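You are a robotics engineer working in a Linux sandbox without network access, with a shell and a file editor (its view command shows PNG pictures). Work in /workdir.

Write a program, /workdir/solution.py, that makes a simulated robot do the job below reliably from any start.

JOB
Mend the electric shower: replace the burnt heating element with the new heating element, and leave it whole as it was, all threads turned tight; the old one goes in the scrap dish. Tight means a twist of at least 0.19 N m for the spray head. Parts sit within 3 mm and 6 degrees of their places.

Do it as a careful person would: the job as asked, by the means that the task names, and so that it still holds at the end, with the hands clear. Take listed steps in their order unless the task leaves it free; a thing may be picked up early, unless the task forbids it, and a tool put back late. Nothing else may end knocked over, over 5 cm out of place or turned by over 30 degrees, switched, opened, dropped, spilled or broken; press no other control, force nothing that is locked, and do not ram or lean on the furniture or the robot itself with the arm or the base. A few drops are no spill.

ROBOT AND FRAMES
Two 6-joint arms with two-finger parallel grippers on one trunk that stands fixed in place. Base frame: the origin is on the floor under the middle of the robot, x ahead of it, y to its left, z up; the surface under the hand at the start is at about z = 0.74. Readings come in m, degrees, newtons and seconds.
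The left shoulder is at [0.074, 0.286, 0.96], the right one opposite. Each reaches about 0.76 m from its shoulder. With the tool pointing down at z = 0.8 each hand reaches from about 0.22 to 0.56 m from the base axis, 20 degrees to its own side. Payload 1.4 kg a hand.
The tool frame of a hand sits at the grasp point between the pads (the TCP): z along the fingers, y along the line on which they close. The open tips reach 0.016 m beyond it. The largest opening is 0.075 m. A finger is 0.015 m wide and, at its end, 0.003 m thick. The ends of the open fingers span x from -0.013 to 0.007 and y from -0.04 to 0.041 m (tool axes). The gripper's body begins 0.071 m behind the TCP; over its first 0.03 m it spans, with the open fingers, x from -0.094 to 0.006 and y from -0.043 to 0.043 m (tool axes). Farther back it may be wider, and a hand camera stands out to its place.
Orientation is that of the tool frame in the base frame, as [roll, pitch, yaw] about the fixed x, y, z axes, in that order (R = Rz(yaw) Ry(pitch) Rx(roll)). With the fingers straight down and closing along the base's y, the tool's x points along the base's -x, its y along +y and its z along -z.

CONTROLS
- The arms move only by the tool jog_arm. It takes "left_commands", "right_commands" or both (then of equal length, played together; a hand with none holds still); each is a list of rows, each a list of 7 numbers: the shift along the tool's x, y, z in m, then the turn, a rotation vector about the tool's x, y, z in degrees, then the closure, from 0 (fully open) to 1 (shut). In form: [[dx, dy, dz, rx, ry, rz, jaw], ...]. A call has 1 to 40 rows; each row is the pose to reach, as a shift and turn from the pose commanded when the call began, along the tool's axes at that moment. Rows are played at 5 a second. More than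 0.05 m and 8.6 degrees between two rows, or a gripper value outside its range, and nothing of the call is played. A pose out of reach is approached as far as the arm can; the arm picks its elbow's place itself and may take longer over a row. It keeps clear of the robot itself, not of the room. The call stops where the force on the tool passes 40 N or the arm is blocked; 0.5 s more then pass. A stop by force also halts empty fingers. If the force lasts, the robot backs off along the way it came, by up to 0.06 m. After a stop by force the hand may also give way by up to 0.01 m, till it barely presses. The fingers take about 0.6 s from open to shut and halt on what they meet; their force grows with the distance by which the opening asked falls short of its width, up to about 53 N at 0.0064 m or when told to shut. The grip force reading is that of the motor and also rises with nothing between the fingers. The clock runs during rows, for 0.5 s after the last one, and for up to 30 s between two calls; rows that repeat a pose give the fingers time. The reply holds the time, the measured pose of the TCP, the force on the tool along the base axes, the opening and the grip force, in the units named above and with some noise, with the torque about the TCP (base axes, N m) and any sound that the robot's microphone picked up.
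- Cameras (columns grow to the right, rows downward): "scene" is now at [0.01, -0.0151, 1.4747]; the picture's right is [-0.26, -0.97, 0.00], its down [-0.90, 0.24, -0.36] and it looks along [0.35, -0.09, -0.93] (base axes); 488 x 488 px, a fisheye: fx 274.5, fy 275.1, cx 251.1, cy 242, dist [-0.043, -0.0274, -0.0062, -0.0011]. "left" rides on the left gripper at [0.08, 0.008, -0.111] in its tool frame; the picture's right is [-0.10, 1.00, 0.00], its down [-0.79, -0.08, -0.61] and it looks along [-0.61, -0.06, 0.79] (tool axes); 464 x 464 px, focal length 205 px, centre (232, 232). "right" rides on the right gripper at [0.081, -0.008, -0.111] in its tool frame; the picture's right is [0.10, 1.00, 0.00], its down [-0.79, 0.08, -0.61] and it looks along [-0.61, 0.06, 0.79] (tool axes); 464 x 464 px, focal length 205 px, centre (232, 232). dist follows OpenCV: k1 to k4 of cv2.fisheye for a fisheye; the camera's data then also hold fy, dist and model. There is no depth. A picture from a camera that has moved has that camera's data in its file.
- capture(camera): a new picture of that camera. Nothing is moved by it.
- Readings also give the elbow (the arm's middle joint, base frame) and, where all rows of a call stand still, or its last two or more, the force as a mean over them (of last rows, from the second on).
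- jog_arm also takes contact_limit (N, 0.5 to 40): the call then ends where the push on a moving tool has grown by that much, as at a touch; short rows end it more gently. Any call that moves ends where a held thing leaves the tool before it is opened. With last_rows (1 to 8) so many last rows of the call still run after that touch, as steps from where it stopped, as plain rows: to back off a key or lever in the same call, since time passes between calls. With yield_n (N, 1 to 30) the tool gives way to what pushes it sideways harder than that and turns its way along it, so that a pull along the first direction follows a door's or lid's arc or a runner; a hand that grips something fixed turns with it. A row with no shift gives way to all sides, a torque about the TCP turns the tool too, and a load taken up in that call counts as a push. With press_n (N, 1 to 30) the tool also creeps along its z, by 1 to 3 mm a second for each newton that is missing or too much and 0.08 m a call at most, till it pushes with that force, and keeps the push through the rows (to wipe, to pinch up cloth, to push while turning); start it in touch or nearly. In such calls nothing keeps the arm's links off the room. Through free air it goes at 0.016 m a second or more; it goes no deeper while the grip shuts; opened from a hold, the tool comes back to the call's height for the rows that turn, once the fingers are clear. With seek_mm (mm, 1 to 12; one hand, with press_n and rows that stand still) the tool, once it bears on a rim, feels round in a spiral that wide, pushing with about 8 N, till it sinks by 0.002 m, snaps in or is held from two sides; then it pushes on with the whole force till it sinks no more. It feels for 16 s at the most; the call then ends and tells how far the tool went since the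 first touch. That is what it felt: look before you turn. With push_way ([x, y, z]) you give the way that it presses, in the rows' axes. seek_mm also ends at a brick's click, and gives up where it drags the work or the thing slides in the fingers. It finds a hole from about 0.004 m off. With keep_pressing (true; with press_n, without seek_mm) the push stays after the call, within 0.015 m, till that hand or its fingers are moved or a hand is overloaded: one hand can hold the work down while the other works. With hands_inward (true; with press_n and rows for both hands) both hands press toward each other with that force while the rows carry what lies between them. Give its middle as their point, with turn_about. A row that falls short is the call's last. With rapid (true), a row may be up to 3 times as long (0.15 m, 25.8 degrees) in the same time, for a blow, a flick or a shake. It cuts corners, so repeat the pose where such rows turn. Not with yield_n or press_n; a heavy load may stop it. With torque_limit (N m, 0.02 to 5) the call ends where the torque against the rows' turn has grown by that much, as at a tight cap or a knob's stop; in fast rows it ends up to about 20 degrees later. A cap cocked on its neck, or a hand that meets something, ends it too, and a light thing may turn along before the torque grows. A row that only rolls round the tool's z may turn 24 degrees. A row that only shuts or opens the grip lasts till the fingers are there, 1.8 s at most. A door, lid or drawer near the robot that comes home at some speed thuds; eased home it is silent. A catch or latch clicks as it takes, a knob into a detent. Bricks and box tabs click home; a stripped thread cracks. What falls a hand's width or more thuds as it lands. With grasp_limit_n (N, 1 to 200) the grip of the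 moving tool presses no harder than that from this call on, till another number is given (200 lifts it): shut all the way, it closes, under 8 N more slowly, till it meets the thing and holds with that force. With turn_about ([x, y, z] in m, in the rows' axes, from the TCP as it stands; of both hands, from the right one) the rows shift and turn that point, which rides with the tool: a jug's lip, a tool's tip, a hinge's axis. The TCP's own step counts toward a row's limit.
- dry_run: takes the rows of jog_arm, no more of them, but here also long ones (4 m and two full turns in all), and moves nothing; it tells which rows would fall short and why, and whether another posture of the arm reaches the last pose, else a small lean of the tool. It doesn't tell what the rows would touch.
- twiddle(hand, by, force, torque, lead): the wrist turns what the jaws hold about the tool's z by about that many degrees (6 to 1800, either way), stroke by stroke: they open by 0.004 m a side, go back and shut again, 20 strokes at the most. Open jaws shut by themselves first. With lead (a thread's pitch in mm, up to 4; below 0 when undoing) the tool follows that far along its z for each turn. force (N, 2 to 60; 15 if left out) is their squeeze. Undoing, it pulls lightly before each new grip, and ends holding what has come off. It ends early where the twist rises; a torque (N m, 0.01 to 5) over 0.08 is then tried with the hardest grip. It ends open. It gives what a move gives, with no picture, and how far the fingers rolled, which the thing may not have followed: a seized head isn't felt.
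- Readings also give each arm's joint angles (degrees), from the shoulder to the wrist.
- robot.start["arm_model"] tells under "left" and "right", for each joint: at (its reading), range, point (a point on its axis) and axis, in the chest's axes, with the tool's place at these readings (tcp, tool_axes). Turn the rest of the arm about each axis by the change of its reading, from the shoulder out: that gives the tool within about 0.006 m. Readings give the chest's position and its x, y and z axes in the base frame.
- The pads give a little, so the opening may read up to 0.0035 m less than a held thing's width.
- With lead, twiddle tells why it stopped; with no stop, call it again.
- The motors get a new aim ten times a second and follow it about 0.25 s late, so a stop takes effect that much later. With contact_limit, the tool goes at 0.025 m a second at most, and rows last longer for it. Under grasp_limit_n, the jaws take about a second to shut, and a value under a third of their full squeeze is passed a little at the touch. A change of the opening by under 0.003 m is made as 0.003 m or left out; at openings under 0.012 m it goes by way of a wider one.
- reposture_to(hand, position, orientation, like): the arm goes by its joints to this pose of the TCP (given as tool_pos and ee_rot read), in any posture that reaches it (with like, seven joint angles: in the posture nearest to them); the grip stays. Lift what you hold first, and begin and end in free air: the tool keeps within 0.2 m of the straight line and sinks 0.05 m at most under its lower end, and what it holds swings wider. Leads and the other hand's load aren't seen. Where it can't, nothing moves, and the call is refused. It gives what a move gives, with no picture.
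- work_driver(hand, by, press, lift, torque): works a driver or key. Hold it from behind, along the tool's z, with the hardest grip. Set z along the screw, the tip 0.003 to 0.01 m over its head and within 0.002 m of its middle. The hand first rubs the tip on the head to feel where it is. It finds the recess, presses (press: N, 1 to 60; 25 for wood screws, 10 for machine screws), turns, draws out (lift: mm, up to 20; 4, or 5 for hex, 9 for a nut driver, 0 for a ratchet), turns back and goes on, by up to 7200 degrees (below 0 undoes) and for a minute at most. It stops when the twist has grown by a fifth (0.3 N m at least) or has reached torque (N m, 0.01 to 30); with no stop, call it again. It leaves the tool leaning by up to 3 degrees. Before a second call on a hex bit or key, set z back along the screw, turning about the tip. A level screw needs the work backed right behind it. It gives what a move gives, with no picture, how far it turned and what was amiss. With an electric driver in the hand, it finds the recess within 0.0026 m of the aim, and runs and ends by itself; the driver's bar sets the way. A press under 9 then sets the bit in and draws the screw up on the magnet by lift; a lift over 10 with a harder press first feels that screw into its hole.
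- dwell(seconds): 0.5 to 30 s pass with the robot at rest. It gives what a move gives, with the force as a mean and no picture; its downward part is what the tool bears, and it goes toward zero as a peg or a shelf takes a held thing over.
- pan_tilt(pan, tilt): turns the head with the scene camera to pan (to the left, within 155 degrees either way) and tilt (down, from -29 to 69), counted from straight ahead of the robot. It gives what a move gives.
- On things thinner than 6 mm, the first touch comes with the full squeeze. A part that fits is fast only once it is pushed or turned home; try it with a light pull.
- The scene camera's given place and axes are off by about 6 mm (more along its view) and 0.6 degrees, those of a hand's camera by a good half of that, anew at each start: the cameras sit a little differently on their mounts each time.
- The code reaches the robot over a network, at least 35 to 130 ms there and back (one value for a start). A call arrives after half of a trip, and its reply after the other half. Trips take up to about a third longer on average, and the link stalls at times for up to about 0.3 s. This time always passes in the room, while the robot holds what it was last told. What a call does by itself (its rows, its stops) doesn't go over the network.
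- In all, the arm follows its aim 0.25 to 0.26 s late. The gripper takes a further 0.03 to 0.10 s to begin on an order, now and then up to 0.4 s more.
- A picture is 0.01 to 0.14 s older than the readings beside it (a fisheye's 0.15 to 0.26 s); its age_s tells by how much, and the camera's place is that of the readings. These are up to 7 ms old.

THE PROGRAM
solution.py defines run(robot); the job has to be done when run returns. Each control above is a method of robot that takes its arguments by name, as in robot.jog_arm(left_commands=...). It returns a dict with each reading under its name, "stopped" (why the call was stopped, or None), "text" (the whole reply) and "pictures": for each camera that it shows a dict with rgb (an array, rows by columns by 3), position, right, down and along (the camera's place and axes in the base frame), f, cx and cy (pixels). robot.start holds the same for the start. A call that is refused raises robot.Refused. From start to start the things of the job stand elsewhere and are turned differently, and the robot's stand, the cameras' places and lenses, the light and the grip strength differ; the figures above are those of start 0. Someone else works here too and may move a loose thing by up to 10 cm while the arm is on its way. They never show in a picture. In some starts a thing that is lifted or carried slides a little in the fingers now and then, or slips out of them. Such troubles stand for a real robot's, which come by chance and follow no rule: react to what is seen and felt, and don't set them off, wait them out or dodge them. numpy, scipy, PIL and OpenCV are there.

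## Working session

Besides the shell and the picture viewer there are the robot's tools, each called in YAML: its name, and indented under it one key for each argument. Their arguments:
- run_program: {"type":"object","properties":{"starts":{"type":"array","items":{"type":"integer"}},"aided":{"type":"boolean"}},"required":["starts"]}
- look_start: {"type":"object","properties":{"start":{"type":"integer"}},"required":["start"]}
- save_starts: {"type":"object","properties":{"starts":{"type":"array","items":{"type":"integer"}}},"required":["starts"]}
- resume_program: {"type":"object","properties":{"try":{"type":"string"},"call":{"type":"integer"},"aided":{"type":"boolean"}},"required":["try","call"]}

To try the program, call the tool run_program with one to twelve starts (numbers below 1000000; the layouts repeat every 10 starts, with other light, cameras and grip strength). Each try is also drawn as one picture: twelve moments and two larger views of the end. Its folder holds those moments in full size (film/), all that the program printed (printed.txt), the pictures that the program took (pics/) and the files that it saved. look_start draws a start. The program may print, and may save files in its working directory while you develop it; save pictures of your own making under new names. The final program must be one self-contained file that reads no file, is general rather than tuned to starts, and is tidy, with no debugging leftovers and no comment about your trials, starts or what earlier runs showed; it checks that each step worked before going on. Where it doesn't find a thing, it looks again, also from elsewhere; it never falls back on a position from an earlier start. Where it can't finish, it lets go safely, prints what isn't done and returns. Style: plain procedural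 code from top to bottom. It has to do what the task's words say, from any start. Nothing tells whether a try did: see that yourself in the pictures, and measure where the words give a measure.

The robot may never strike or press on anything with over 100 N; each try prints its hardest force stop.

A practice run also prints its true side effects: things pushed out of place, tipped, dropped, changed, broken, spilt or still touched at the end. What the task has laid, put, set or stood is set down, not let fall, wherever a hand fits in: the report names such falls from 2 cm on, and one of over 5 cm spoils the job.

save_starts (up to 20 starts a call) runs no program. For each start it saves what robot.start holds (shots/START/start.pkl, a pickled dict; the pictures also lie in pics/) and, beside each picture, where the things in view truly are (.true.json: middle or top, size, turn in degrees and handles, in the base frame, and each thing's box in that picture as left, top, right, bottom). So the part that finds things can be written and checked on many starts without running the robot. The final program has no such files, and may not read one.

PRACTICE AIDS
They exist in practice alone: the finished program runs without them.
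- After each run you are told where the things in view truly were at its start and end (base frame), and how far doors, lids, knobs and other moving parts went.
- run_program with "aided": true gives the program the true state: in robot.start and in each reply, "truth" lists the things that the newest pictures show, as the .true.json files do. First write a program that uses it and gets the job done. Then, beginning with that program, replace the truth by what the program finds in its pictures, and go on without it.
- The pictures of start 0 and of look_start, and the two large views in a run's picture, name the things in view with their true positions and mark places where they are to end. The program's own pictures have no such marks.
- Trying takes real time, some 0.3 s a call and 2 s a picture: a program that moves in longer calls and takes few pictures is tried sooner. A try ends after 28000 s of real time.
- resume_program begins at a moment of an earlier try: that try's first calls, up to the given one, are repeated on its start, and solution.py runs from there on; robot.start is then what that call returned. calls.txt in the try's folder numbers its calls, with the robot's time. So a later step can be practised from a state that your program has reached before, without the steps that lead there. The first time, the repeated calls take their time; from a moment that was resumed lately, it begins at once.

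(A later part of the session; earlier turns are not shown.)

```bash
cd /workdir && cat src/d_handle.py
```

```text
# ---------------------------------------------------------------- handling loose parts

HIGH = TABLE_Z + 0.18                            # the open fingers clear the whole shower at this height
MEETING = np.array([0.45, 0.0, TABLE_Z + 0.12])  # where the hands pass a part or show it to each other
TOWARD = {'left': 90, 'right': -90}              # headings from there to the arms' sides
FLATTEST = 78                                    # slant to which the wrists can bring a part there
SIDE_GRIP = 0.014                                # height on a lying part where it is taken across
HEAD_WALL = 0.004                                # thickness of the spray head's wall
BULGES = [(0.08, 0, -0.111), (-0.07, 0, -0.1), (0, 0, -0.1)]  # camera and body of the gripper


def grasp(part, T, heading, lean=None):
    """Tool pose that holds an upright part by its top."""
    return T @ pointing(UP * part['grip'], heading - bearing(T[:3, 0]), part['lean'] if lean is None else lean)


def side_grasp(T, lean, heading=0):
    """Tool pose that holds a lying part across its foot; the heading is counted from the way its top points."""
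    return pointing(apply(T, UP * SIDE_GRIP), bearing(T[:3, 2]) + heading, lean + 90 - tilt(T))


def cross_grasp(part, T, lean, heading):
    """Tool pose that holds a part across its upper half from above, however it leans."""
    return pointing(apply(T, UP * 0.7 * part['height']), bearing(T[:3, 2]) + heading, lean)


def wall_grasp(T, heading, lean, side):
    """Tool pose that pinches the wall of the upturned spray head, to one side of its middle."""
    return pointing(apply(T, UP * 0.007), heading, lean) @ pose((0, side * (HEAD['radius'] - HEAD_WALL / 2), 0))


def upturned(part, T):
    return part is HEAD and tilt(T) > 110


def opening_for(width):
    return min(OPEN, width + 0.024)


def obstacles():
    """Place, radius and height of what stands tall on the table."""
    shower = JOB['shower']
    things = [(shower[:3, 3], 0.058, top_of_shower()), (apply(shower, (0.085, 0, 0)), 0.035, 0.045)]
    return things + [(JOB['places'][part['name']][:3, 3], part['radius'], part['height'])
                     for part in (HEAD, BAFFLE, CHAMBER) if part['name'] in JOB['places']]


def top_of_shower():
    return max([0.06] + [part['seat'] + part['height'] for part in JOB['fitted']])


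def roomy(T):
    return all(length(point[:2] - place[:2]) > radius + 0.05 or point[2] > TABLE_Z + height + 0.035
               for point in apply(T, BULGES) for place, radius, height in obstacles())


def close_on(hand, part, T, width):
    grip(hand, width, part['name'])
    ARMS[hand].update(part=part, held=inverse(tool(hand)) @ T)


def can_fit(hand, part):
    """Only the right hand can put on the spray head, as the left one has to watch."""
    return hand == 'right' or part is not HEAD


def holder_of(part):
    return next((hand for hand in OTHER if ARMS[hand]['part'] is part), None)


def lean_on(hand):
    """Angle between the fingers and the held part's axis; above zero with the camera toward the part's foot."""
    axis = ARMS[hand]['held'][:3, 2]
    return float(np.degrees(np.arctan2(-axis[0], -axis[2])))


def held_at(hand):
    """Height on the held part at which the pads are."""
    return apply(inverse(ARMS[hand]['held']), PAD)[2]


def let_go(hand):
    jaws(hand, opening_for(ARMS[hand]['gripped']))
    ARMS[hand]['part'] = None


def choose_hold(hand, part, T):
    """The best grip that is to be had on a loose part, as a function from the part's pose to the tool's."""
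    headings = [facing(hand, T[:3, 3]) + swing for swing in (0, 40, -40, 75, -75)]
    if tilt(T) < (40 if can_roll(part) else 60):
        holds = [partial(grasp, part, heading=heading, lean=part['lean'] + more)
                 for mores in ((0, 10), (20, 30, -10, -20, -35, 45)) for heading in headings for more in mores]
    elif upturned(part, T):
        way, level = bearing(T[:3, 2]), [(heading, -18) for heading in headings]
        stances = level if tilt(T) > 165 else [(way, 162 - tilt(T)), (way + 180, -15), (way + 180, 0)]
        holds = [partial(wall_grasp, heading=heading, lean=lean, side=side) for heading, lean in stances for side in (1, -1)]
        holds = [hold for hold in holds if length(hold(T)[:2, 3] - JOB['shower'][:2, 3]) > 0.09]
    elif on_shower(part, T):
        holds = [partial(cross_grasp, part, lean=lean, heading=heading) for lean in (0, 15) for heading in (180, 0)]
    else:
        holds = [partial(side_grasp, lean=lean, heading=heading)
                 for heading, leans in ((0, (30, 20, 10, 0)), (180, (30, 20, 10, 0, 40)), (0, (40, -15)), (180, (-15,)))
                 for lean in leans]
    for margin in (8, 4):
        for hold in holds:
            if roomy(hold(T)) and feasible(hand, raised(hold(T), 0.04), hold(T), margin=margin):
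                return hold
    raise RuntimeError(f'the {part["name"]} is out of reach')


def pick_up(part):
    """Take a loose part with the nearer hand and lift it a little."""
    T = JOB['places'].pop(part['name']) if part['name'] in JOB['places'] else locate(part)
    hand = 'right' if part is HEAD or on_shower(part, T) else nearer_hand(T[:3, 3])
    rest(OTHER[hand])
    hold, width = choose_hold(hand, part, T), HEAD_WALL if upturned(part, T) else part['width']
    jaws(hand, opening_for(width))
    travel(hand, raised(hold(T), 0.04), HIGH - 0.04)
    JOB['last seen'][part['name']], T = middle_of(part, T), see_loose(look(hand), part, [T])[0]
    require(T is not None, f'the {part["name"]} is not where it was')
    move(hand, settle(hand, raised(hold(T), 0.016)) @ raised(hold(T), -0.002 * (tilt(T) > 60)))
    close_on(hand, part, T, width)
    lift(hand, 0.035)
    cam = look(hand)
    T = see_held(hand, part, cam)
    if part is CHAMBER and tilt(T) > 40 and ends_mixed_up(cam, T):
        ARMS[hand]['held'] = ARMS[hand]['held'] @ flipped(part)


def lowest(part, T):
    """Height of the lowest point of a part in a pose."""
    return T[2, 3] + min(0, T[2, 2] * part['height']) - part['radius'] * np.hypot(T[0, 2], T[1, 2])


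def carry(hand, T):
    """Bring the held part to a pose, just high enough to pass safely over what stands on the way."""
    part, held = ARMS[hand]['part'], ARMS[hand]['held']
    now, floor = ARMS[hand]['aim'] @ held, TABLE_Z + 0.035
    line = np.linspace(now[:2, 3], T[:2, 3], 30)
    for place, radius, height in obstacles():
        if np.linalg.norm(line - place[:2], axis=1).min() < radius + part['radius'] + 0.03:
            floor = max(floor, TABLE_Z + height + 0.026)
    stations = [within_reach(hand, raised(end, floor - lowest(part, end)) @ inverse(held))
                for end in (now, T) if lowest(part, end) < floor]
    move(hand, *stations, T @ inverse(held), step=0.02)


def set_down(hand, T, check=True):
    """Carry the held part to a pose on the table, put it down and take the hand away."""
    part = ARMS[hand]['part']
    carry(hand, raised(T, 0.015))
    if check:
        see_held(hand, part)
    goal = T @ inverse(ARMS[hand]['held'])
    move(hand, raised(goal, 0.01), raised(goal, -0.004), step=0.005)
    let_go(hand)
    JOB['places'][part['name']] = T
    lift(hand, 0.045)


def spot_for(hand, near, suits):
    """A free place for the held part, clear of the shower and, if the part is to stay there, of the way to its pipe."""
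    part, avoid = ARMS[hand]['part'], [(place, radius + 0.015) for place, radius, _ in obstacles()]
    if can_fit(hand, part):
        avoid += [(apply(JOB['shower'], (x, 0, 0)), 0.11) for x in (0.12, 0.22)]
    return free_spot(np.array(near), part['radius'] + 0.04, suits, avoid)


def park(hand):
    """Stand the held part on its lower end on a free place of the table, well away from the robot's body."""
    part, held = ARMS[hand]['part'], ARMS[hand]['held']
    end_up = flipped(part) if abs(lean_on(hand)) > 90 else np.eye(4)

    def standing(place):
        return upright(place, facing(hand, place) - heading_of(end_up @ inverse(held))) @ end_up

    def suits(place):
        return place[0] > 0.305 and feasible(hand, *(raised(standing(place), rise) @ inverse(held) for rise in (0.06, -0.01)))

    set_down(hand, standing(spot_for(hand, (0.32, 0.7 * REST[hand][1]), suits)))


def laid_at(hand, place, swings=(0, -15, 15, -30, 30, -45, 45, 55)):
    """Pose, as flat as the hand has room to make it, in which the held part touches down to lie at a place; or None."""
    part, held = ARMS[hand]['part'], ARMS[hand]['held']
    leans = sorted(range(-15, 51, 5), key=lambda lean: abs((pointing(place, 0, lean) @ held)[2, 2]))[:4]
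    for T in (pointing(place, facing(hand, place) + swing, lean) @ held for lean in leans for swing in swings):
        T = pose(place - 0.02 * unit(T[:3, 2] * (1, 1, 0)) + UP * (T[2, 3] - lowest(part, T)), T[:3, :3])
        if roomy(T @ inverse(held)) and feasible(hand, raised(T, 0.04) @ inverse(held), T @ inverse(held), margin=4):
            return T
    return None


def lay(hand, T):
    """Lay the held part down, take the hand away and see from above how the part has come to lie."""
    part, goal = ARMS[hand]['part'], T @ inverse(ARMS[hand]['held'])
    carry(hand, raised(T, 0.04))
    move(hand, goal, step=0.01)
    let_go(hand)
    place = JOB['last seen'][part['name']] = middle_of(part, T)
    clear = raised(goal @ pose((0, 0, -0.03)), 0.02)
    move(hand, within_reach(hand, clear), within_reach(hand, raised(clear, 0.04)))
    cam = look_down_at(hand, place)
    T, _ = see_loose(cam, part, [way for way in ways_to_rest(part, place) if way[:3, 2] @ T[:3, 2] > -0.3], window=22)
    require(T is not None, f'the {part["name"]} is not where it was laid')
    JOB['places'][part['name']] = T
    return cam


def turn_round(hand):
    """Lay a part that is held the wrong way down again, so that it can be taken across its foot."""
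    part, held = ARMS[hand]['part'], ARMS[hand]['held']

    def laid(place):
        for swing in (0, 100, -100):
            T = laid_at(hand, place, [swing]) if nearer_hand(place) == hand else None
            if T is not None:
                take = side_grasp(slanting(part, place + UP * part['radius'], 90, bearing(T[:3, 2])), 10)
                if roomy(take) and reachable(hand, take, raised(take, 0.04), margin=10):
                    return T
        return None

    lay(hand, laid(spot_for(hand, (0.45, REST[hand][1] / 2), lambda place: laid(place) is not None)))


def top_grasp(part, T):
    """Tool pose that holds a slanting part by its top, the camera underneath."""
    return pointing(apply(T, UP * part['grip']), bearing(T[:3, 2]) + 180, min(tilt(T), FLATTEST) + part['lean'])


def see_offered(hand, giver, cam, behind=()):
    """Pose of the part in the other hand as this hand's camera sees it."""
    arm = ARMS[giver]
    T, share = search(cam, arm['part']['shape'], [tool(giver) @ arm['held']], (8, 8, 8, 1.5, 1.5, 1), behind,
                      window=16, scales=np.linspace(0.85, 1.3, 4 if can_roll(arm['part']) else 13))
    require(share > FOUND, f'the {hand} hand does not see the {arm["part"]["name"]}')
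    return T


def see_in_depth(hand, giver, stand):
    """Pose of the part in the other hand, its top put where the lines of sight from two stands cross."""
    top, flats, sums = UP * ARMS[giver]['part']['height'], 0, 0
    for aside in (-0.06, 0.02):
        travel(hand, pose((aside, 0, 0)) @ stand, HIGH - 0.04)
        cam = look(hand)
        T, eye = see_offered(hand, giver, cam), cam['at'][:3, 3]
        sight = unit(apply(T, top) - eye)
        flat = np.eye(3) - np.outer(sight, sight)
        flats, sums = flats + flat, sums + flat @ eye
    shift = np.linalg.solve(flats, sums) - apply(T, top)
    say('   crossing', shift * 1000)
    require(length(shift) < 0.03, f'the two views of the {ARMS[giver]["part"]["name"]} do not agree')
    return pose(shift) @ T


def hand_over(giver):
    """Pass a part that is held by its foot to the other hand, which takes it by its top."""
    taker, part, held = OTHER[giver], ARMS[giver]['part'], ARMS[giver]['held']
    carry(giver, pointing(MEETING + UP * 0.08 * (part is HEAD), TOWARD[taker], min(85, lean_on(giver) - 60)) @ held)
    jaws(taker, opening_for(part['width']))
    T = see_in_depth(taker, giver, top_grasp(part, see_held(giver, part)) @ pose((0, 0, -0.04)))
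    goal = top_grasp(part, T)
    move(taker, settle(taker, goal @ pose((0, 0, -0.016)), way=-goal[:3, 2]) @ goal @ pose((0, 0, 0.003)))
    close_on(taker, part, T, part['width'])
    let_go(giver)
    move(giver, ARMS[giver]['aim'] @ pose((0, 0, -0.06)))
    say('   held before', gap(np.eye(4), ARMS[taker]['held'] @ pose(UP * part['grip']))[:3] * 1000)
    see_held(taker, part)
    say('   held after', gap(np.eye(4), ARMS[taker]['held'] @ pose(UP * part['grip']))[:3] * 1000)


def measure_pins(hand):
    """Point the held element's foot at the other hand's camera to learn how its pins are turned."""
    arm, other = ARMS[hand], OTHER[hand]
    shown = pose(MEETING + UP * 0.05) @ turn('yz', (FLATTEST, TOWARD[hand]))
    carry(hand, top_grasp(NEW, shown) @ arm['held'])
    shown = see_held(hand, NEW)
    spot = ARMS[other]['mount'][:3, 3] + (-0.018, 0, 0.078)
    stand = pointing(shown[:3, 3], bearing(shown[:3, 2]), 167 - tilt(shown)) @ pose(PAD - spot)
    jaws(other, OPEN)
    move(other, stand @ pose((0, 0, -0.06)), stand)
    cam = look(other)
    T = see_offered(other, hand, cam)
    brass = cv2.GaussianBlur(np.log(cam['image'][..., 1] / cam['image'][..., 0]), (0, 0), 3)
    yaws = np.arange(0, 180, 0.5)
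    tips = np.array([[(T @ turn('z', yaw) @ pin @ pose(UP * 0.002))[:3, 3] for pin in PIN_PLACES] for yaw in yaws])
    glow = sample(brass, project(cam, tips))
    best = glow.sum(axis=1).argmax()
    say('   pins', yaws[best], glow[best] * 100, np.median(glow) * 100)
    shot(cam, [lathe((0, 0), (1.6, 0, BRASS), (1.6, 0.1, BRASS), at=at) for at in PIN_PLACES], T @ turn('z', yaws[best]), 0, [], 'pins')
    require(glow[best].min() - np.median(glow) > 0.04, 'the pins of the new element are not to be seen')
    arm['held'] = arm['held'] @ turn('z', bearing((inverse(shown) @ T)[:3, 0]) + yaws[best])
    move(other, stand @ pose((0, 0, -0.06)))
    rest(other)


def fetch(part):
    """Get a loose part into a hand that holds it by its top, and tell which hand that is."""
    for _ in range(12):
        hand = holder_of(part)
        if hand is None:
            pick_up(part)
            continue
        lean = lean_on(hand)
        say('   lean', lean, held_at(hand) * 1000)
        if -6 < lean - part['lean'] < (36 if part is NEW else 16) and can_fit(hand, part):
            return hand
        if 45 < lean < (180 if part is HEAD else 135) and held_at(hand) < SIDE_GRIP + 0.008 and part is not BAFFLE:
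            hand_over(hand)
        elif not can_roll(part) or (part is CHAMBER and abs(lean) < 50):
            park(hand)
        else:
            turn_round(hand)
    raise RuntimeError(f'the {part["name"]} cannot be taken the right way round')
```

```bash
cd /workdir && cat src/e_job.py
```

```text
# ---------------------------------------------------------------- the shower as a whole

WORK_PLACE, WORK_YAW = np.array([0.385, -0.035, TABLE_Z]), 105


def seat(part, above=0.0):
    return JOB['shower'] @ pose(UP * (part['seat'] + above))


def crosswise():
    """Heading of the right hand at which it stands across the pipe."""
    return bearing(JOB['shower'][:3, 0]) - 90


def prepare():
    JOB.update(fitted=[BURNT, CHAMBER, BAFFLE, HEAD], loose=0.0, lost=False, places={})
    JOB['last seen'] = {}
    play({hand: path(hand, pointing(REST[hand], 0)) for hand in OTHER})
    JOB['robot'].pan_tilt(pan=-5, tilt=55)
    for hand in OTHER:
        calibrate_camera(hand)


def learn_arm(hand, stands, doubt):
    """Look at the shower from several stands (turn, lean, distance, height) to learn the arm's joint offsets."""
    views, known = [], JOB['shower']
    for yaw, lean, back, height in stands:
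        place = JOB['shower'][:3, 3]
        way = facing(hand, place)
        move(hand, within_reach(hand, pointing(apply(upright(place, way), (-back, 0, height)), way + yaw, lean), 6))
        T, share = search(look(hand), shower_shape(), [JOB['shower']], ANYWHERE,
                          window=24, scales=(0.88, 1.0, 1.12))
        JOB['lost'] = share < FOUND
        require(not JOB['lost'], f'the {hand} hand does not see the shower')
        views.append((ARMS[hand]['angles'], inverse(tool(hand)) @ T))
        JOB['shower'] = calibrate_joints(hand, views, known, doubt)


def find_shower():
    seek_shower()
    learn_arm('right', [(0, 10, 0.10, 0.21), (-45, 0, 0.12, 0.19), (0, 40, 0.11, 0.16), (25, 35, 0.08, 0.19)], 0.01)


def carry_shower(goal):
    """Take the closed shower by its spray head and set it down at the goal."""
    def holds(start, lean):
        return [grasp(HEAD, T @ pose(UP * HEAD['seat']), bearing(T[:3, 0]) + yaw, lean) for T in (start, goal)]

    yaws = [facing('right', T[:3, 3]) - bearing(T[:3, 0]) for T in (JOB['shower'], goal)]
    yaw = yaws[0] + wrapped(yaws[1] - yaws[0]) / 2
    leans = [lean for lean in range(5, 45, 5)
             if reachable('right', *(raised(T, rise) for T in holds(JOB['shower'], lean) for rise in (0, 0.04)))]
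    require(leans, 'the shower is out of reach')
    jaws('right', OPEN)
    travel('right', raised(holds(JOB['shower'], leans[0])[0], 0.035), HIGH)
    pipe_way = bearing(JOB['shower'][:3, 0])
    take, put = holds(see_shower('right'), leans[0])
    JOB.setdefault('home', upright(np.r_[JOB['shower'][:2, 3], TABLE_Z], pipe_way))
    move('right', settle('right', raised(take, 0.022), 0.002) @ take)
    grip('right', HEAD['width'], HEAD['name'])
    move('right', raised(take, 0.025), raised(put, 0.025), step=0.015, swing=4)
    move('right', raised(put, 0.002), step=0.006)
    jaws('right', OPEN)
    move('right', raised(put, 0.04))
    JOB['shower'] = goal
    require(length(see_shower('right')[:2, 3] - goal[:2, 3]) < 0.02, 'the shower was not set down at its place')


def bring_closer():
    def suits(place):
        return reachable('right', pointing(place + UP * 0.175, facing('right', place)), margin=4)

    carry_shower(upright(free_spot(WORK_PLACE, 0.095, suits), WORK_YAW))


def learn_left_arm():
    move('right', pointing((0.30, -0.22, HIGH + 0.02), 10))
    learn_arm('left', [(0, 10, 0.13, 0.21), (-30, 15, 0.15, 0.19), (10, 40, 0.15, 0.14)], 0.001)


def watch_shower():
    """Bring the open left hand to a stand above the pipe from which its camera sees all of the shower."""
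    jaws('left', OPEN)
    travel('left', JOB['shower'] @ pointing((0.135, 0, 0.125), 180, 42), HIGH - 0.04)


def hold_pipe(distance, depth):
    """Steady the shower: the left hand takes the pipe at a distance from the axis and so deep between the fingers."""
    watch_shower()
    goal = see_shower('left') @ pointing((distance, 0, PIPE_HEIGHT), 180, 50) @ pose((depth / 3, 0, depth))
    jaws('left', 0.055)
    move('left', settle('left', raised(goal, 0.008 + depth / 3), 0.0015) @ goal)
    grip('left', PIPE_WIDTH, 'pipe')


# ---------------------------------------------------------------- taking it apart

PITCH, THREAD = 0.004, 0.008
TIGHT = 0.48                        # N m: well over the twist asked for, as the wrist's friction is in the reading
CLOCKWISE, ANTICLOCKWISE = -50, 40  # ends of the right hand's strokes, between which it clears the left hand


def grip_seated(part, deeper=0.0):
    """Close the right hand on a part that sits in the shower; beside the chamber the left hand leaves little room."""
    above = JOB['loose'] * (part is HEAD)
    jaws('right', opening_for(part['width']) - 0.012 * (part is CHAMBER))
    travel('right', raised(grasp(part, seat(part, above), crosswise()), 0.04), HIGH - 0.02)
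    see_shower('right')
    goal = grasp(part, seat(part, above), crosswise())
    move('right', settle('right', raised(goal, 0.008)) @ raised(goal, -deeper), step=0.01)
    close_on('right', part, seat(part, above), part['width'])


def stroke(last, lead=PITCH, push=0.0, swing=6.0, **options):
    """Turn the right hand round the spray head's axis, following its thread; returns why it stopped early."""
    def turned():
        return wrapped(heading_of(tool('right')) - crosswise())

    def height(angle):
        return float(np.clip(loose + lead * (angle - first) / 360, 0, THREAD))

    first, loose = turned(), JOB['loose']
    angles = np.linspace(first, last, int(abs(last - first) / swing) + 2)[1:]
    goals = [grasp(HEAD, seat(HEAD, height(angle)), crosswise() + angle) for angle in angles]
    stopped = attempt({'right': path('right', *goals, push=UP * push, swing=swing + 1)}, **options)
    JOB['loose'] = height(turned())
    require(not stopped or 'torque' in stopped, f'a turn was stopped: {stopped}')
    return stopped


def grip_anew(angle):
    jaws('right', OPEN)
    stroke(angle, lead=0, swing=7.0)
    grip('right', HEAD['width'], HEAD['name'])


def unscrew_head():
    grip_seated(HEAD)
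    for _ in range(16):
        run_out = JOB['loose'] > THREAD - 0.0004
        stroke(ANTICLOCKWISE, push=1)
        if run_out:
            before, aim = tool('right')[2, 3], ARMS['right']['aim']
            JOB['fitted'].remove(HEAD)
            move('right', grasp(HEAD, seat(HEAD, THREAD), crosswise() + ANTICLOCKWISE), raised(aim, 0.025), step=0.006)
            say('   rise', (tool('right')[2, 3] - before) * 1000)
            if tool('right')[2, 3] - before > 0.013:
                return
            JOB['fitted'].append(HEAD)
            move('right', aim)
        grip_anew(CLOCKWISE)
    raise RuntimeError('the spray head does not come off')


def pull_out(part):
    """Pull harder and harder, the left hand pushing back, until the part pops out of its seat."""
    if part not in JOB['fitted']:
        return
    hold_pipe(0.070, 0.012)
    grip_seated(part, 0.012 if part is BURNT else 0.008)
    start, outward, JOB['heard'] = ARMS['right']['aim'], 0.3 * JOB['shower'][:3, 0], ''
    for force in range(8, 60, 4):
        before = dict(ARMS['left'])
        paths = {hand: path(hand, ARMS[hand]['aim'], push=force * way)
                 for hand, way in (('right', UP - outward), ('left', outward - 0.7 * UP))}
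        if 'short' in JOB['robot'].dry_run(**rows('left', paths['left']))['text']:
            ARMS['left'] = before
            del paths['left']
        stopped = attempt(paths)
        out = 'pop' in JOB['heard'] or (tool('right')[2, 3] - start[2, 3] > 0.04 and not stopped)
        if out or stopped:
            break
    require(out, f'the {part["name"]} does not come out')
    JOB['fitted'].remove(part)
    above = raised(start, 0.072)
    goals = {'right': (above, pose(-0.13 * JOB['shower'][:3, 0]) @ above), 'left': (raised(ARMS['left']['aim'], 0.008),)}
    ARMS['right'].update(aim=tool('right'), push=np.zeros(3))
    if attempt({hand: path(hand, *goals[hand]) for hand in OTHER}):
        play({hand: path(hand, *goals[hand]) for hand in OTHER})
    watch_shower()
    for hand in OTHER:
        renew_aim(hand)


def put_aside(part):
    """Stand a part that has come off on the table; if it has slipped from the fingers, it is fetched first."""
    park(fetch(part))


def take_off_head():
    if HEAD in JOB['fitted']:
        hold_pipe(0.084, 0)
        unscrew_head()
    put_aside(HEAD)


def take_off_baffle():
    """The plate only lies on the chamber, so where the fingers miss it, it counts as loose and is looked for."""
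    if BAFFLE in JOB['fitted']:
        JOB['last seen'][BAFFLE['name']] = seat(BAFFLE)[:3, 3]
        try:
            grip_seated(BAFFLE)
        finally:
            JOB['fitted'].remove(BAFFLE)
    put_aside(BAFFLE)


def take_off_chamber():
    pull_out(CHAMBER)
    put_aside(CHAMBER)


def place_in_dish(hand):
    """The place next to the middle of the dish at which this hand can lay the element, or None."""
    back = apply(turn('z', facing(hand, JOB['dish'])), (-0.005, 0, 0))
    return next((JOB['dish'] + back * k for k in range(4) if laid_at(hand, JOB['dish'] + back * k) is not None), None)


def look_into_dish(hand):
    """Bring the burnt element over the dish and see from there where exactly the dish stands."""
    for _ in range(3):
        dish, way = JOB['dish'], facing(hand, JOB['dish'])
        carry(hand, within_reach(hand, pointing(apply(upright(dish, way), (-0.03, 0, 0.115)), way, 40)) @ ARMS[hand]['held'])
        cam = look(hand)
        see_held(hand, BURNT, cam)
        if see_dish(with_colours(cam)) and length(JOB['dish'] - dish) < 0.03:
            return


def pass_across(hand):
    """Lay the burnt element on the other hand's side of the table and take it with that hand."""
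    def suits(place):
        return nearer_hand(place) != hand and abs(place[1] - 0.03) > 0.03 and laid_at(hand, place) is not None

    avoid = [(place, 0.08) for place, _, _ in obstacles()] + [(JOB['dish'], 0.08)]
    lay(hand, laid_at(hand, free_spot(MEETING, 0.06, suits, avoid)))
    pick_up(BURNT)


def scrap():
    """Lay the burnt element in the dish; if that is too far for the hand that has it, the other one takes over."""
    if holder_of(BURNT) is None:
        pick_up(BURNT)
    hand = holder_of(BURNT)
    survey(OTHER[hand])
    if 'dish' not in JOB:
        see_dish(look_across(OTHER[hand]))
    require('dish' in JOB, 'the dish is not to be seen')
    if place_in_dish(hand) is not None:
        look_into_dish(hand)
    if place_in_dish(hand) is None:
        pass_across(hand)
        hand = holder_of(BURNT)
        look_into_dish(hand)
    require(place_in_dish(hand) is not None, 'the dish is out of reach')
    see_dish(with_colours(lay(hand, laid_at(hand, place_in_dish(hand)))))
    off = middle_of(BURNT, JOB['places'][BURNT['name']]) - JOB['dish']
    say('   off', off * 1000)
    require(length(off[:2]) < 0.055, 'the burnt element is not in the dish')
    rest(hand)


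# ---------------------------------------------------------------- putting it together

def see_both(hand):
    """Pose of the held part as against its seat, and the line of sight to it."""
    part, cam = ARMS[hand]['part'], look(hand)
    behind = placed(shower_shape(), see_shower(hand, cam))
    T = inverse(seat(part)) @ see_held(hand, part, cam, behind)
    return T, unit(T[:3, 3] - apply(inverse(seat(part)), cam['at'][:3, 3]))


def spin_for(hand):
    """Turn about its own axis at which the held part is put in; the element's pins go in only two ways."""
    part = ARMS[hand]['part']
    yaw = wrapped(facing(hand, JOB['shower'][:3, 3]) - heading_of(seat(part) @ inverse(ARMS[hand]['held'])))
    return turn('z', 180 * round(yaw / 180) if part is NEW else yaw * (abs(yaw) > 40))


def set_in(hand):
    """Lower the held part with a light push, aiming anew after each touch, until it sinks into its seat."""
    part, spin = ARMS[hand]['part'], spin_for(hand)
    entry, rim, JOB['heard'] = part['entry'], 0.0, ''
    carry(hand, seat(part, top_of_shower() + 0.015 - part['seat']) @ spin)
    see_both(hand)
    move(hand, seat(part, entry + 0.012) @ spin @ inverse(ARMS[hand]['held']), step=0.015)
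    see_both(hand)
    goal = seat(part, entry) @ spin @ inverse(ARMS[hand]['held'])
    goal = settle(hand, raised(goal, 0.006), 0.0007) @ goal
    for touch in range(16):
        move(hand, raised(goal, 0.011), raised(goal, 0.002), step=0.005)
        move(hand, raised(goal, -0.006), push=-3 * UP, step=0.004)
        T, sight = see_both(hand)
        rim = max(rim, tool(hand)[2, 3])
        say('   set_in', part['name'], touch, fmt(T @ inverse(spin)), 'below rim', round((rim - tool(hand)[2, 3]) * 1000, 1))
        if T[2, 3] < entry - (0.001 if rim - tool(hand)[2, 3] > 0.0026 else 0.0035) or 'snap' in JOB['heard']:
            return
        miss = (T[:3, 3] + sight * (T[2, 3] - entry)) * (1, 1, 0)
        miss += 0.0002 * touch * (touch > 3) * apply(turn('z', 137 * touch), (1, 0, 0))
        change = np.r_[-0.7 * miss, 0.7 * gap(T, spin)[3:]]
        goal = seat(part, entry) @ nudged(np.eye(4), change) @ inverse(seat(part, entry)) @ goal
    raise RuntimeError(f'the {part["name"]} does not go into its seat')


def hook_on_head():
    """Put the spray head over the body: tilted, so that its edge hooks over the rim, then level.

    The head hides the shower from its own hand's camera, so the left one watches.
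    """
    spin = spin_for('right')
    for aside, beyond in ((0, 0), (0.002, 0.002), (-0.002, 0.002), (0, -0.002), (0.003, 0), (-0.003, 0)):
        carry('right', JOB['shower'] @ pose((-0.16, 0, 0.08)) @ spin)
        watch_shower()
        behind = placed(shower_shape(), see_shower('left'))
        carry('right', seat(HEAD, 0.03) @ spin)
        hold = spin @ inverse(see_offered('left', 'right', look('left'), behind)) @ tool('right')

        def at(x, z, slant):
            return seat(HEAD, z) @ pose((x + beyond, aside, 0)) @ turn('y', slant) @ hold

        aim_off = settle('right', at(0.006, 0.026, 6))
        move('right', aim_off @ at(0.006, 0.012, 6), push=-1.5 * UP, step=0.003)
        move('right', aim_off @ at(-0.006, 0.011, 6), aim_off @ at(-0.006, 0.005, -1), push=-1.5 * UP, step=0.002, swing=1)
        move('right', aim_off @ at(-0.001, 0.003, 0), push=-3 * UP, step=0.002)
        move('right', aim_off @ at(0, 0.006, 0))
        T = inverse(seat(HEAD)) @ see_offered('left', 'right', look('left'), behind)
        say('   hook', fmt(T @ inverse(spin)), 'tool', (inverse(seat(HEAD)) @ tool('right') @ inverse(hold))[:3, 3] * 1000)
        peek()
        if T[2, 3] < HEAD['entry'] - 0.001:
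            JOB['loose'] = THREAD
            return
        lift('right', 0.03)
    raise RuntimeError('the spray head does not go over the body')


def push_home(hand):
    """Push the part harder and harder until it snaps in."""
    part = ARMS[hand]['part']
    for force in range(8, 48, 5):
        if 'snap' in JOB['heard']:
            break
        move(hand, ARMS[hand]['aim'], push=-force * UP)
    move(hand, raised(ARMS[hand]['aim'], 0.002))
    require('snap' in JOB['heard'], f'the {part["name"]} does not snap in')


def leave_seated(hand):
    JOB['fitted'].append(ARMS[hand]['part'])
    let_go(hand)
    move(hand, raised(ARMS[hand]['aim'], 0.045))
    see_shower(hand)


def fit_part(part):
    """Put a loose part into its seat in the shower."""
    if part in JOB['fitted']:
        return
    hand = fetch(part)
    rest(OTHER[hand])
    if part is NEW:
        measure_pins(hand)
    if part is HEAD:
        hook_on_head()
    else:
        set_in(hand)
    if part in (NEW, CHAMBER):
        push_home(hand)
    leave_seated(hand)


def twist_tight():
    """Turn on in small steps until the spray head resists with the full twist; tells whether it does."""
    for angle in np.arange(wrapped(heading_of(tool('right')) - crosswise()) - 2, CLOCKWISE - 5, -2):
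        stroke(angle, push=-2)
        if JOB['reply']['right_torque'][2] > TIGHT:
            return True
    return False


def screw_on_head():
    hold_pipe(0.084, 0)
    grip_seated(HEAD)
    for _ in range(14):
        stopped = stroke(CLOCKWISE, push=-2, swing=6 if JOB['loose'] > 0.0015 else 3, torque_limit=0.25)
        if (stopped or JOB['reply']['right_torque'][2] > 0.25) and twist_tight():
            break
        grip_anew(ANTICLOCKWISE)
    else:
        raise RuntimeError('the spray head does not get tight')
    say('   loose', JOB['loose'] * 1000)
    require(JOB['loose'] < 0.002, 'the spray head has jammed on its thread')
    relax('right')
    let_go('right')
    lift('right', 0.04)
    renew_aim('right')
    watch_shower()


def put_back():
    """Return the shower to where it stood, or as near as there is room."""
    home = JOB['home']

    def suits(place):
        pipe = place[:2] + 0.1 * home[:2, 0]
        return np.linalg.norm(JOB['clutter'] - pipe, axis=1).min(initial=1) > 0.025

    survey('left', 'right')
    carry_shower(pose(free_spot(home[:3, 3], 0.07, suits), home[:3, :3]))


# ---------------------------------------------------------------- the job

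STEPS = [('set up the cameras', prepare),
         ('find the shower', find_shower),
         ('bring the shower closer', bring_closer),
         ('learn the left arm', learn_left_arm),
         ('take off the spray head', take_off_head),
         ('take off the baffle plate', take_off_baffle),
         ('take off the heating chamber', take_off_chamber),
         ('pull out the burnt element', partial(pull_out, BURNT)),
         ('lay the burnt element in the dish', scrap),
         ('fit the new element', partial(fit_part, NEW)),
         ('fit the heating chamber', partial(fit_part, CHAMBER)),
         ('fit the baffle plate', partial(fit_part, BAFFLE)),
         ('put on the spray head', partial(fit_part, HEAD)),
         ('screw the spray head tight', screw_on_head),
         ('put the shower back', put_back),
         ('take the hands away', partial(rest, 'left', 'right'))]


def get_clear():
    """After trouble: keep what is truly held, let go of the rest and lift the hands."""
    relax('left', 'right')
    for hand in ('right', 'left'):
        arm = ARMS[hand]
        part = arm['part']
        if part is not None and not still_grips(hand):
            JOB['last seen'][part['name']], arm['part'] = tool(hand)[:3, 3], None
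        if arm['part'] is None or part in JOB['fitted']:
            arm['part'] = None
            jaws(hand, opening_for(arm['width']))
            if arm['aim'][2, 3] < HIGH - 0.03:
                attempt({hand: path(hand, within_reach(hand, arm['aim'] @ pose((0, 0, -0.03))), step=0.015)})
    for hand in ('right', 'left'):
        lift(hand, max(0, HIGH - 0.02 - ARMS[hand]['aim'][2, 3]))
        renew_aim(hand)


def give_up():
    """Put down what the hands still hold and take them away."""
    get_clear()
    for hand, arm in ARMS.items():
        if arm['part'] is not None:
            now = arm['aim'] @ arm['held']

            def lowered(place):
                return pose(place - now[:3, 3] + UP * (now[2, 3] - lowest(arm['part'], now))) @ now

            def suits(place):
                return feasible(hand, lowered(place) @ inverse(arm['held']))

            set_down(hand, lowered(spot_for(hand, (0.35, 0.6 * REST[hand][1]), suits)), check=False)
    rest('left', 'right')


def succeeds(name, step, tries=4):
    """Do a step, and again after any trouble."""
    for again in range(tries):
        try:
            if again:
                get_clear()
            if again and JOB['lost']:
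                seek_shower()
            step()
            return True
        except (RuntimeError, ValueError, JOB['robot'].Refused) as trouble:
            print(f'Trouble in the step "{name}": {trouble}')
            say('TROUBLE', name, trouble)
    return False


def run(robot):
    set_up(robot)
    not_done = []
    for number, (name, step) in enumerate(STEPS):
        if not succeeds(name, step):
            succeeds('let go', give_up, tries=2)
            not_done += [name] if step is scrap else [name for name, _ in STEPS[number:]]
            if step is not scrap:
                break
    print('Not done: ' + ', '.join(not_done) if not_done else 'The shower is mended.')
```

```bash
cd /workdir && cat src/dbg.py mk.py ed.py rep.py scan.py tmp/x8.py tmp/x9.py; du -sh runs; df -h /workdir | tail -1
```

```text
# ================================================================ debugging (not part of the final program)
import pickle, base64, traceback, inspect
np.set_printoptions(precision=1, suppress=True, linewidth=200)
DBG = dict(calls=0, motion=0, n=0, log=open('log.txt', 'w'), truth=None, step='')
def say(*a): print(*a, file=DBG['log'], flush=True)
class Proxy:
    def __init__(s, r): s.r = r; s.start = r.start; s.Refused = r.Refused
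    def __getattr__(s, k):
        def f(*a, **kw):
            out = getattr(s.r, k)(*a, **kw); DBG['calls'] += 1
            if k != 'capture' and k != 'dry_run': DBG['motion'] = DBG['calls']
            if out.get('truth'): DBG['truth'] = out['truth']
            if k == 'dry_run' and 'short' in out['text']: say('  dry', out['text'][:200].replace('\n', ' '))
            if k not in ('capture', 'pan_tilt', 'dry_run'):
                ex = [l for l in out['text'].split('\n') if not l.startswith(('time:', 'left_', 'right_', 'chest', 'head pan', 'left joints allow', 'right joints allow'))]
                hs = [h for h in OTHER if h + '_commands' in kw] or [kw.get('hand', 'right')]
                for h in hs:
                    rd = pose(out[h + '_tool_pos']) @ turn('xyz', out[h + '_ee_rot']); last = (kw.get(h + '_commands') or [[0] * 7])[-1]; g = gap(ARMS[h]['sent'] @ nudged(np.eye(4), np.r_[last[:3], np.radians(last[3:6])]), rd)
                    say(f"  #{DBG['calls']} t{out['time']:.0f} {who()} {h[0]} n{len(kw.get(h + '_commands', []))} p{np.array(out[h + '_tool_pos']) * 1000} lag{g[:3] * 1000}{np.degrees(g[3:])} F{out[h + '_wrist_force']} T{out[h + '_torque']} w{out[h + '_width']}", ' '.join(ex))
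            return out
        return f
def who(): return '/'.join([f.function for f in inspect.stack(0)[2:8] if f.function not in ('play', 'attempt', 'move', 'run', 'f', '<lambda>', '<genexpr>', '<listcomp>', 'logged', 'succeeds', '<module>') and f.filename == __file__][:3][::-1])
def fmt(T): return f"{T[:3, 3] * 1000} yaw{bearing(T[:3, 0]):.1f} tilt{np.degrees(T[:2, 2])}"
def truths(near=False):
    return ' | '.join(f"{t['name'][:9]} {t['centre']} y{t['yaw']} t{t['tilt']} {t['foot_top_z']}" for t in DBG['truth'] or [] if 'centre' in t and t['name'] not in ('leaflet', 'kitchen light switch') + ('scrap dish', 'card holder') * near)
def shot(cam, shape, T, share, behind, tag):
    DBG['n'] += 1
    uv = outline(cam, placed(shape, T), behind)[1]
    if len(uv) < 2: uv = np.array([[0., 0], [464, 464]])
    c = (uv.min(0) + uv.max(0)) / 2; h = max(45, (uv.max(0) - uv.min(0)).max() / 2 + 12); sc = 340 / 2 / h; box = c - h
    im = cv2.warpAffine(np.clip(cam['image'][:, :, ::-1] - 12, 0, 255).astype(np.uint8), np.array([[sc, 0, -box[0] * sc], [0, sc, -box[1] * sc]]), (340, 340), flags=cv2.INTER_CUBIC)
    for u in (uv - box) * sc: cv2.circle(im, tuple(int(round(x * 8)) for x in u), 7, (255, 0, 255), -1, cv2.LINE_AA, 3)
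    if 'table' not in cam: im = np.ascontiguousarray(im[::-1, ::-1])
    cv2.putText(im, f"{DBG['n']} {tag[-34:]} {share:.2f}", (2, 12), 0, 0.42, (0, 255, 255), 1)
    cv2.imwrite(f"v{DBG['n']:03d}.jpg", im)
    pickle.dump(dict(pic=cam['data'], at=cam['at'], f=cam['f'], centre=cam['centre'], hidden=cv2.imencode('.png', cam['hidden'])[1], shape=shape, behind=behind, T=T, truth=DBG['truth'], tag=tag, tools={h: tool(h) for h in OTHER}), open(f"v{DBG['n']:03d}.pkl", 'wb'))
    say(f"v{DBG['n']} {tag} share {share:.2f} {fmt(T)}")
def wrap_fit(f):
    def logged(cam, shape, guess, spread, behind=(), **kw):
        DBG['depth'] = DBG.get('depth', 0) + 1
        try: T, share = f(cam, shape, guess, spread, behind, **kw)
        finally: DBG['depth'] -= 1
        if not DBG['depth']: shot(cam, shape, T, share, behind, who())
        return T, share
    return logged
fit, search = wrap_fit(fit), wrap_fit(search)
def checkpoint(name):
    state = dict(job={k: v for k, v in JOB.items() if k not in ('robot', 'reply')}, arms=ARMS, call=DBG['motion'], n=DBG['n'])
    state['job']['fitted'] = [p['name'] for p in JOB.get('fitted', [])]
    state['arms'] = {h: dict(a, part=a['part'] and a['part']['name']) for h, a in ARMS.items()}
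    pickle.dump(state, open(f'state_{name}.pkl', 'wb')); say(f"== {name} call {DBG['motion']} t={JOB['reply']['time']}", truths())
def restore(robot, blob):
    s = pickle.loads(base64.b64decode(blob)); JOB.update(s['job']); ARMS.update(s['arms']); JOB['robot'] = robot; JOB.setdefault('loose', 0.0); JOB.setdefault('heard', ''); JOB.setdefault('last seen', {}); JOB.setdefault('lost', False)
    JOB['fitted'] = [p for n in JOB['fitted'] for p in (HEAD, BAFFLE, CHAMBER, BURNT, NEW) if p['name'] == n]
    for a in ARMS.values(): a.setdefault('stopped', False); a['part'] = next((p for p in (HEAD, BAFFLE, CHAMBER, BURNT, NEW) if p['name'] == a.get('part')), None)
    DBG['calls'] = DBG['motion'] = s['call']; take_readings(robot.start)
def peek():
    JOB['robot'].capture(camera='scene'); say('   truth:', truths(True))
def wrap_step(k, f):
    def logged():
        DBG['tries'] = DBG.get('tries', []) + [k]; checkpoint(k if DBG['tries'].count(k) == 1 else f"{k}r{DBG['tries'].count(k)}"); f()
    return logged
real_run, real_set_up = run, set_up
def run(robot):
    global STEPS, set_up, FIRST, BLOB
    robot = Proxy(robot)
    if BLOB:
        now = np.radians(robot.start['right_joint angles'] + robot.start['left_joint angles'])[[0, 1, 3, 4, 5, 6, 7, 8, 10, 11, 12, 13]]
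        FIRST, BLOB = min(BLOB, key=lambda b: length(np.concatenate([pickle.loads(base64.b64decode(b[1]))['arms'][h]['angles'] for h in ('right', 'left')]) - now))
    STEPS = [(n, wrap_step(k, f)) for k, (n, f) in enumerate(STEPS)][FIRST:LAST]
    if BLOB: set_up = lambda r: restore(r, BLOB)
    try:
        real_run(robot); checkpoint('end')
        if 'experiment' in globals(): experiment()
    except Exception:
        traceback.print_exc(limit=-4); say(traceback.format_exc())
    for h in OTHER: say(h, 'offset', np.degrees(ARMS[h]['offset']), 'mount', gap(MOUNT[h], ARMS[h]['mount'])[:3] * 1000)
import sys, base64, pickle, glob, os
# usage: mk.py final | mk.py [last=N] [from=022_start0:9,022_start1:9] [first=K] [exp=file]
os.chdir('/workdir')
a = dict(x.split('=') for x in sys.argv[1:] if '=' in x)
src = ''.join(open(f).read() for f in sorted(glob.glob('src/[a-z]_*.py')))
if 'final' not in sys.argv:
    blobs = []
    for x in a['from'].split(',') if 'from' in a else []:
        run, k = x.split(':'); raw = open(f'runs/{run}/state_{k}.pkl', 'rb').read()
        blobs.append((int(a.get('first', k if k.isdigit() else 99)), base64.b64encode(raw).decode()))
        print('resume', run, 'call', pickle.loads(raw)['call'])
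    src += f"\n\nFIRST, LAST, BLOB = 0, {a.get('last', None)}, {blobs!r}\n" + open('src/dbg.py').read()
    if 'exp' in a: src += '\n' + open(a['exp']).read()
else:
    src = ''.join(l for l in src.splitlines(True) if not l.lstrip().startswith(('say(', 'shot(', 'peek(')))
compile(src, 'solution.py', 'exec'); open('solution.py', 'w').write(src)
import re
def sub(f, a, b):
    f = '/workdir/src/' + f; s = open(f).read(); assert s.count(a) == 1, (f, a, s.count(a)); open(f, 'w').write(s.replace(a, b))
def put(f, name, text):
    """replace the top-level function name by text ('' deletes it)"""
    f = '/workdir/src/' + f; s = open(f).read()
    m = re.search(r'^def ' + name + r'\(.*?(?=^\S|\Z)', s, re.S | re.M); assert m, name
    tail = s[m.end():]
    open(f, 'w').write(s[:m.start()] + (text.strip('\n') + ('\n\n\n' if tail else '\n') if text else '') + tail)
import sys,glob,re
# short report of runs: troubles, touches, hooks
for run in sorted(glob.glob('/workdir/runs/'+sys.argv[1]+'*'), key=lambda r:int(r.split('start')[1])):
    log=open(run+'/log.txt').read()
    t={k:len(re.findall(r'^   set_in '+k,log,re.M)) for k in ('new','heat','baff')}
    hooks=re.findall(r'^   hook \[[^\]]*?(-?[\d.]+)\s*\]',log,re.M)
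    low=[(m[0],m[1].split('/')[-1],m[2]) for m in re.findall(r'^(v\d+) (\S+) share (0\.[0-4]\d|0\.5[0-2])',log,re.M) if 'calib' not in m[1]]
    print(run.split('/')[-1],list(t.values()),'hook',hooks,'cross',re.findall(r'crossing (\[.*\])',log),'low',' '.join('%s:%s:%s'%x for x in low)[:300])
    for m in re.findall(r'^TROUBLE (.*)',log,re.M): print('    !',m[:150])
import re,glob,sys,collections
import numpy as np
st=collections.defaultdict(list)
for pat in sys.argv[1:]:
  for f in sorted(glob.glob(f'runs/{pat}*/log.txt')):
    for l in open(f):
        m=re.match(r'\s+#(\d+) t\d+ (\S*) ([lr]) n(\d+) p\[(.*?)\] lag\[(.*?)\]\[(.*?)\] F\[(.*?)\] T\[(.*?)\]',l)
        if not m: continue
        v=lambda s: np.array([float(x) for x in s.replace(',',' ').split()])
        st[m[2]+' '+m[3]].append((np.linalg.norm(v(m[6])),np.linalg.norm(v(m[7])),np.linalg.norm(v(m[8])),np.linalg.norm(v(m[9])),f.split('/')[1][1:].replace('_start','s')+'#'+m[1]))
for k,v in sorted(st.items()):
    a=np.array([x[:4] for x in v]); med=np.median(a,0); mx=a.max(0)
    if mx[3]>0.3 or mx[1]>1.8 or mx[2]>15:
        print(f'{k[-44:]:44} n{len(v):4} lag {med[0]:4.1f}/{mx[0]:4.0f} rot {med[1]:.1f}/{mx[1]:.1f} F {med[2]:4.1f}/{mx[2]:4.1f} T {med[3]:.2f}/{mx[3]:.2f}', v[a[:,3].argmax()][4])
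def drop(part, d, way):
    hand = fetch(part); rest(OTHER[hand])
    T = seat(part, top_of_shower() + 0.026 - part['seat']) @ spin_for(hand)
    carry(hand, T)
    v = apply(turn('z', way), (1, 0, 0))
    poses = path(hand, pose(0.18 * v) @ ARMS[hand]['aim'], step=0.0205)
    r = rows(hand, poses); start = ARMS[hand]['sent'][:3, 3]
    for row, P in zip(r[hand + '_commands'], poses):
        if length(P[:3, 3] - start) > d - 0.001: row[6] = 0.0
    take_readings(JOB['robot'].jog_arm(**r)); ARMS[hand].update(sent=poses[-1], jaw=0.0)
    if JOB['reply']['stopped']: aim_where_it_is(hand); ARMS[hand]['stopped'] = True
    JOB['robot'].dwell(seconds=2)
    get_clear(); JOB['last seen'][part['name']] = start + (d + 0.03) * v
    rest(hand); JOB['robot'].capture(camera='scene')
    t = next((t for t in DBG['truth'] if t['name'].split()[0] == part['name'].split()[0] and 'centre' in t), None)
    print('DROP', d, way, t and (np.round((np.array(t['centre']) - JOB['shower'][:3, 3]) * 1000), t['tilt']))
def experiment():
    get_clear(); rng = np.random.default_rng(int(abs(ARMS['right']['offset'][0]) * 1e6) + SEED)
    for k in range(COUNT):
        drop(PART, rng.choice(DS), int(rng.uniform(-125, -70))); checkpoint(f'd{k}')
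        t0 = JOB['reply']['time']
        if not succeeds('recover', partial(put_aside, PART), tries=3): return
        print('  recovered in', round(JOB['reply']['time'] - t0))
PART, COUNT, SEED, DS = HEAD, 4, 0, [0.04, 0.06, 0.08, 0.10]
def experiment():
    part = NEW
    if holder_of(part) is None: pick_up(part)
    giver = holder_of(part); taker = OTHER[giver]; held = ARMS[giver]['held']
    carry(giver, pointing(MEETING, TOWARD[taker], min(85, lean_on(giver) - 60)) @ held)
    jaws(taker, opening_for(part['width']))
    T0 = see_held(giver, part); stand = top_grasp(part, T0) @ pose((0, 0, -0.04)); top = UP * part['height']
    print('giver top', apply(T0, top) * 1000)
    lines = []
    for aside in (-0.06, 0.02, -0.09, -0.06, -0.02, 0.02, 0.05, 0.02, -0.02, -0.06, -0.09, -0.06, 0.02):
        travel(taker, pose((aside, 0, 0)) @ stand, HIGH - 0.04)
        cam = look(taker); T, eye = see_offered(taker, giver, cam), cam['at'][:3, 3]
        s = unit(apply(T, top) - eye); y = apply(T0, top)[1]
        lines.append((eye, s))
        print(aside, 'fit', apply(T, top) * 1000, 'at plane', (eye + s * (y - eye[1]) / s[1]) * 1000, np.degrees(ARMS[taker]['angles']))
    for i, j in ((0, 1), (3, 5), (3, 6), (7, 9), (11, 12), (3, 7), (5, 9)):
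        F = [np.eye(3) - np.outer(lines[k][1], lines[k][1]) for k in (i, j)]
        print(i, j, np.linalg.solve(F[0] + F[1], F[0] @ lines[i][0] + F[1] @ lines[j][0]) * 1000)
3.6G	runs
/dev/vda        252G  5.1G   77G   7% /
```

```bash
cd /workdir && cat lib.py; echo ------; cat tmp/t4.py; echo ------; ls -t tmp | head -20; python3 scan.py 069 | cut -c1-150
```

```text
import glob, pickle, sys
def say(*a): pass
def shot(*a): pass
exec(''.join(open(f).read() for f in sorted(glob.glob('/workdir/src/[a-z]_*.py'))))
np.set_printoptions(precision=1, suppress=True, linewidth=200)
def load(run, n):
    d = pickle.load(open(glob.glob(f'/workdir/runs/{run}*/v{n:03d}.pkl')[0], 'rb'))
    cam = dict(any_light=False, at=d['at'], f=d['f'], centre=d['centre'], data=d['pic'], hidden=cv2.imdecode(d['hidden'], 0),
               image=cv2.GaussianBlur(d['pic']['rgb'].astype(np.float32), (0, 0), 0.6) + 12)
    return cam, d
def crop(img, c, h, size=340):
    sc = size / 2 / h
    return cv2.warpAffine(img, np.array([[sc, 0, -(c[0] - h) * sc], [0, sc, -(c[1] - h) * sc]]), (size, size), flags=cv2.INTER_CUBIC)
def overlay(cam, shape, T, behind=(), h=None, text=''):
    uv = outline(cam, placed(shape, T), behind)[1]
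    c = (uv.min(0) + uv.max(0)) / 2; h = h or max(35, (uv.max(0) - uv.min(0)).max() / 2 + 12)
    im = crop(np.clip(cam['image'][:, :, ::-1] - 12, 0, 255).astype(np.uint8), c, h)
    for u in (uv - c + h) * 170 / h: cv2.circle(im, tuple(int(round(x * 8)) for x in u), 7, (255, 0, 255), -1, cv2.LINE_AA, 3)
    im = np.ascontiguousarray(im[::-1, ::-1]); cv2.putText(im, text, (2, 12), 0, 0.42, (0, 255, 255), 1)
    return im
def sheet(ims, cols=4):
    ims = list(ims)
    while len(ims) % cols: ims.append(ims[0] * 0)
    cv2.imwrite('/workdir/tmp/m.png', np.vstack([np.hstack(ims[i:i + cols]) for i in range(0, len(ims), cols)]))
------
from lib import *
import lib,re
def s(*a): print(round(a[2]/a[1],2),end=' ')
lib.say=s
for f in sorted(glob.glob('runs/06[89]*/log.txt')):
    run=f.split('/')[1]; print(run,end=': ')
    for m in re.finditer(r'^v(\d+) (locate/see_near/see_loose|fetch/pick_up/see_loose|fetch/pick_up/see_held) share 0.[6-9]',open(f).read(),re.M):
        cam,d=load(run+'/.',int(m[1])) if 0 else load(run,int(m[1]))
        if abs(d['shape'][0]['profile'][:,0].max()-0.025)>1e-4: continue
        print(m[2][0]+m[2][-4],end=''); ends_mixed_up(cam,d['T'])
    print()
------
x9.py
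m.png
t4.py
src_v9b
x8.py
t3.py
src_v9a
x7.py
final_v8.py
src_v8
x6.py
src_v7
src_v6
src_v5
src_v4
src_v3
src_v2
src_v1
t2.py
x5.py
bring_closer/carry_shower r                  n  50 lag  4.2/  42 rot 0.9/12.6 F  3.7/ 8.1 T 0.05/0.20 69s202#27
fit_part/hook_on_head r                      n  56 lag 10.2/  21 rot 0.8/2.1 F  4.7/10.3 T 0.16/0.38 69s97#311
fit_part/hook_on_head/carry r                n  29 lag  2.2/  68 rot 0.4/5.7 F  1.8/ 5.0 T 0.06/0.10 69s97#304
fit_part/push_home l                         n  18 lag 44.1/  83 rot 5.5/12.0 F 11.4/20.7 T 0.06/0.50 69s91#293
fit_part/push_home r                         n  75 lag 37.0/  69 rot 4.9/10.4 F 11.2/22.0 T 0.09/0.60 69s90#227
fit_part/set_in l                            n  30 lag  5.0/  20 rot 0.8/1.8 F  3.0/ 9.1 T 0.04/0.10 69s94#245
fit_part/set_in/carry r                      n  29 lag  3.2/ 129 rot 0.4/2.5 F  1.3/ 4.5 T 0.05/0.09 69s94#268
grip_anew/grip/jaws r                        n 188 lag  2.7/   4 rot 0.4/1.0 F  1.2/ 3.4 T 0.10/0.34 69s92#57
pull_out l                                   n  61 lag 70.6/ 135 rot 13.6/26.6 F  9.2/18.5 T 0.11/0.32 69s98#182
pull_out r                                   n  61 lag 20.1/  50 rot 2.4/6.2 F  6.1/19.4 T 0.14/0.51 69s96#171
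put_back/carry_shower r                      n  40 lag  3.3/  16 rot 0.7/2.5 F  4.1/ 9.0 T 0.07/0.17 69s75#379
screw_on_head/grip_anew/jaws r               n  80 lag  3.2/   8 rot 0.8/1.9 F  1.0/ 4.8 T 0.04/0.08 69s95#355
screw_on_head/stroke r                       n  90 lag  4.6/   8 rot 1.0/54.7 F  3.5/ 6.9 T 0.20/0.50 69s95#342
screw_on_head/twist_tight/stroke r           n  79 lag  3.4/   6 rot 2.8/4.5 F  2.3/ 5.7 T 0.39/0.77 69s97#389
take_off_chamber/pull_out l                  n  76 lag 88.8/ 158 rot 17.5/30.8 F 11.1/22.1 T 0.15/0.57 69s98#150
take_off_chamber/pull_out r                  n  76 lag 26.6/  56 rot 3.5/6.6 F  8.2/20.5 T 0.19/0.64 69s75#134
take_off_head/unscrew_head/stroke r          n 120 lag  4.9/   7 rot 1.1/1.6 F  2.4/ 6.6 T 0.15/0.48 69s93#57
```

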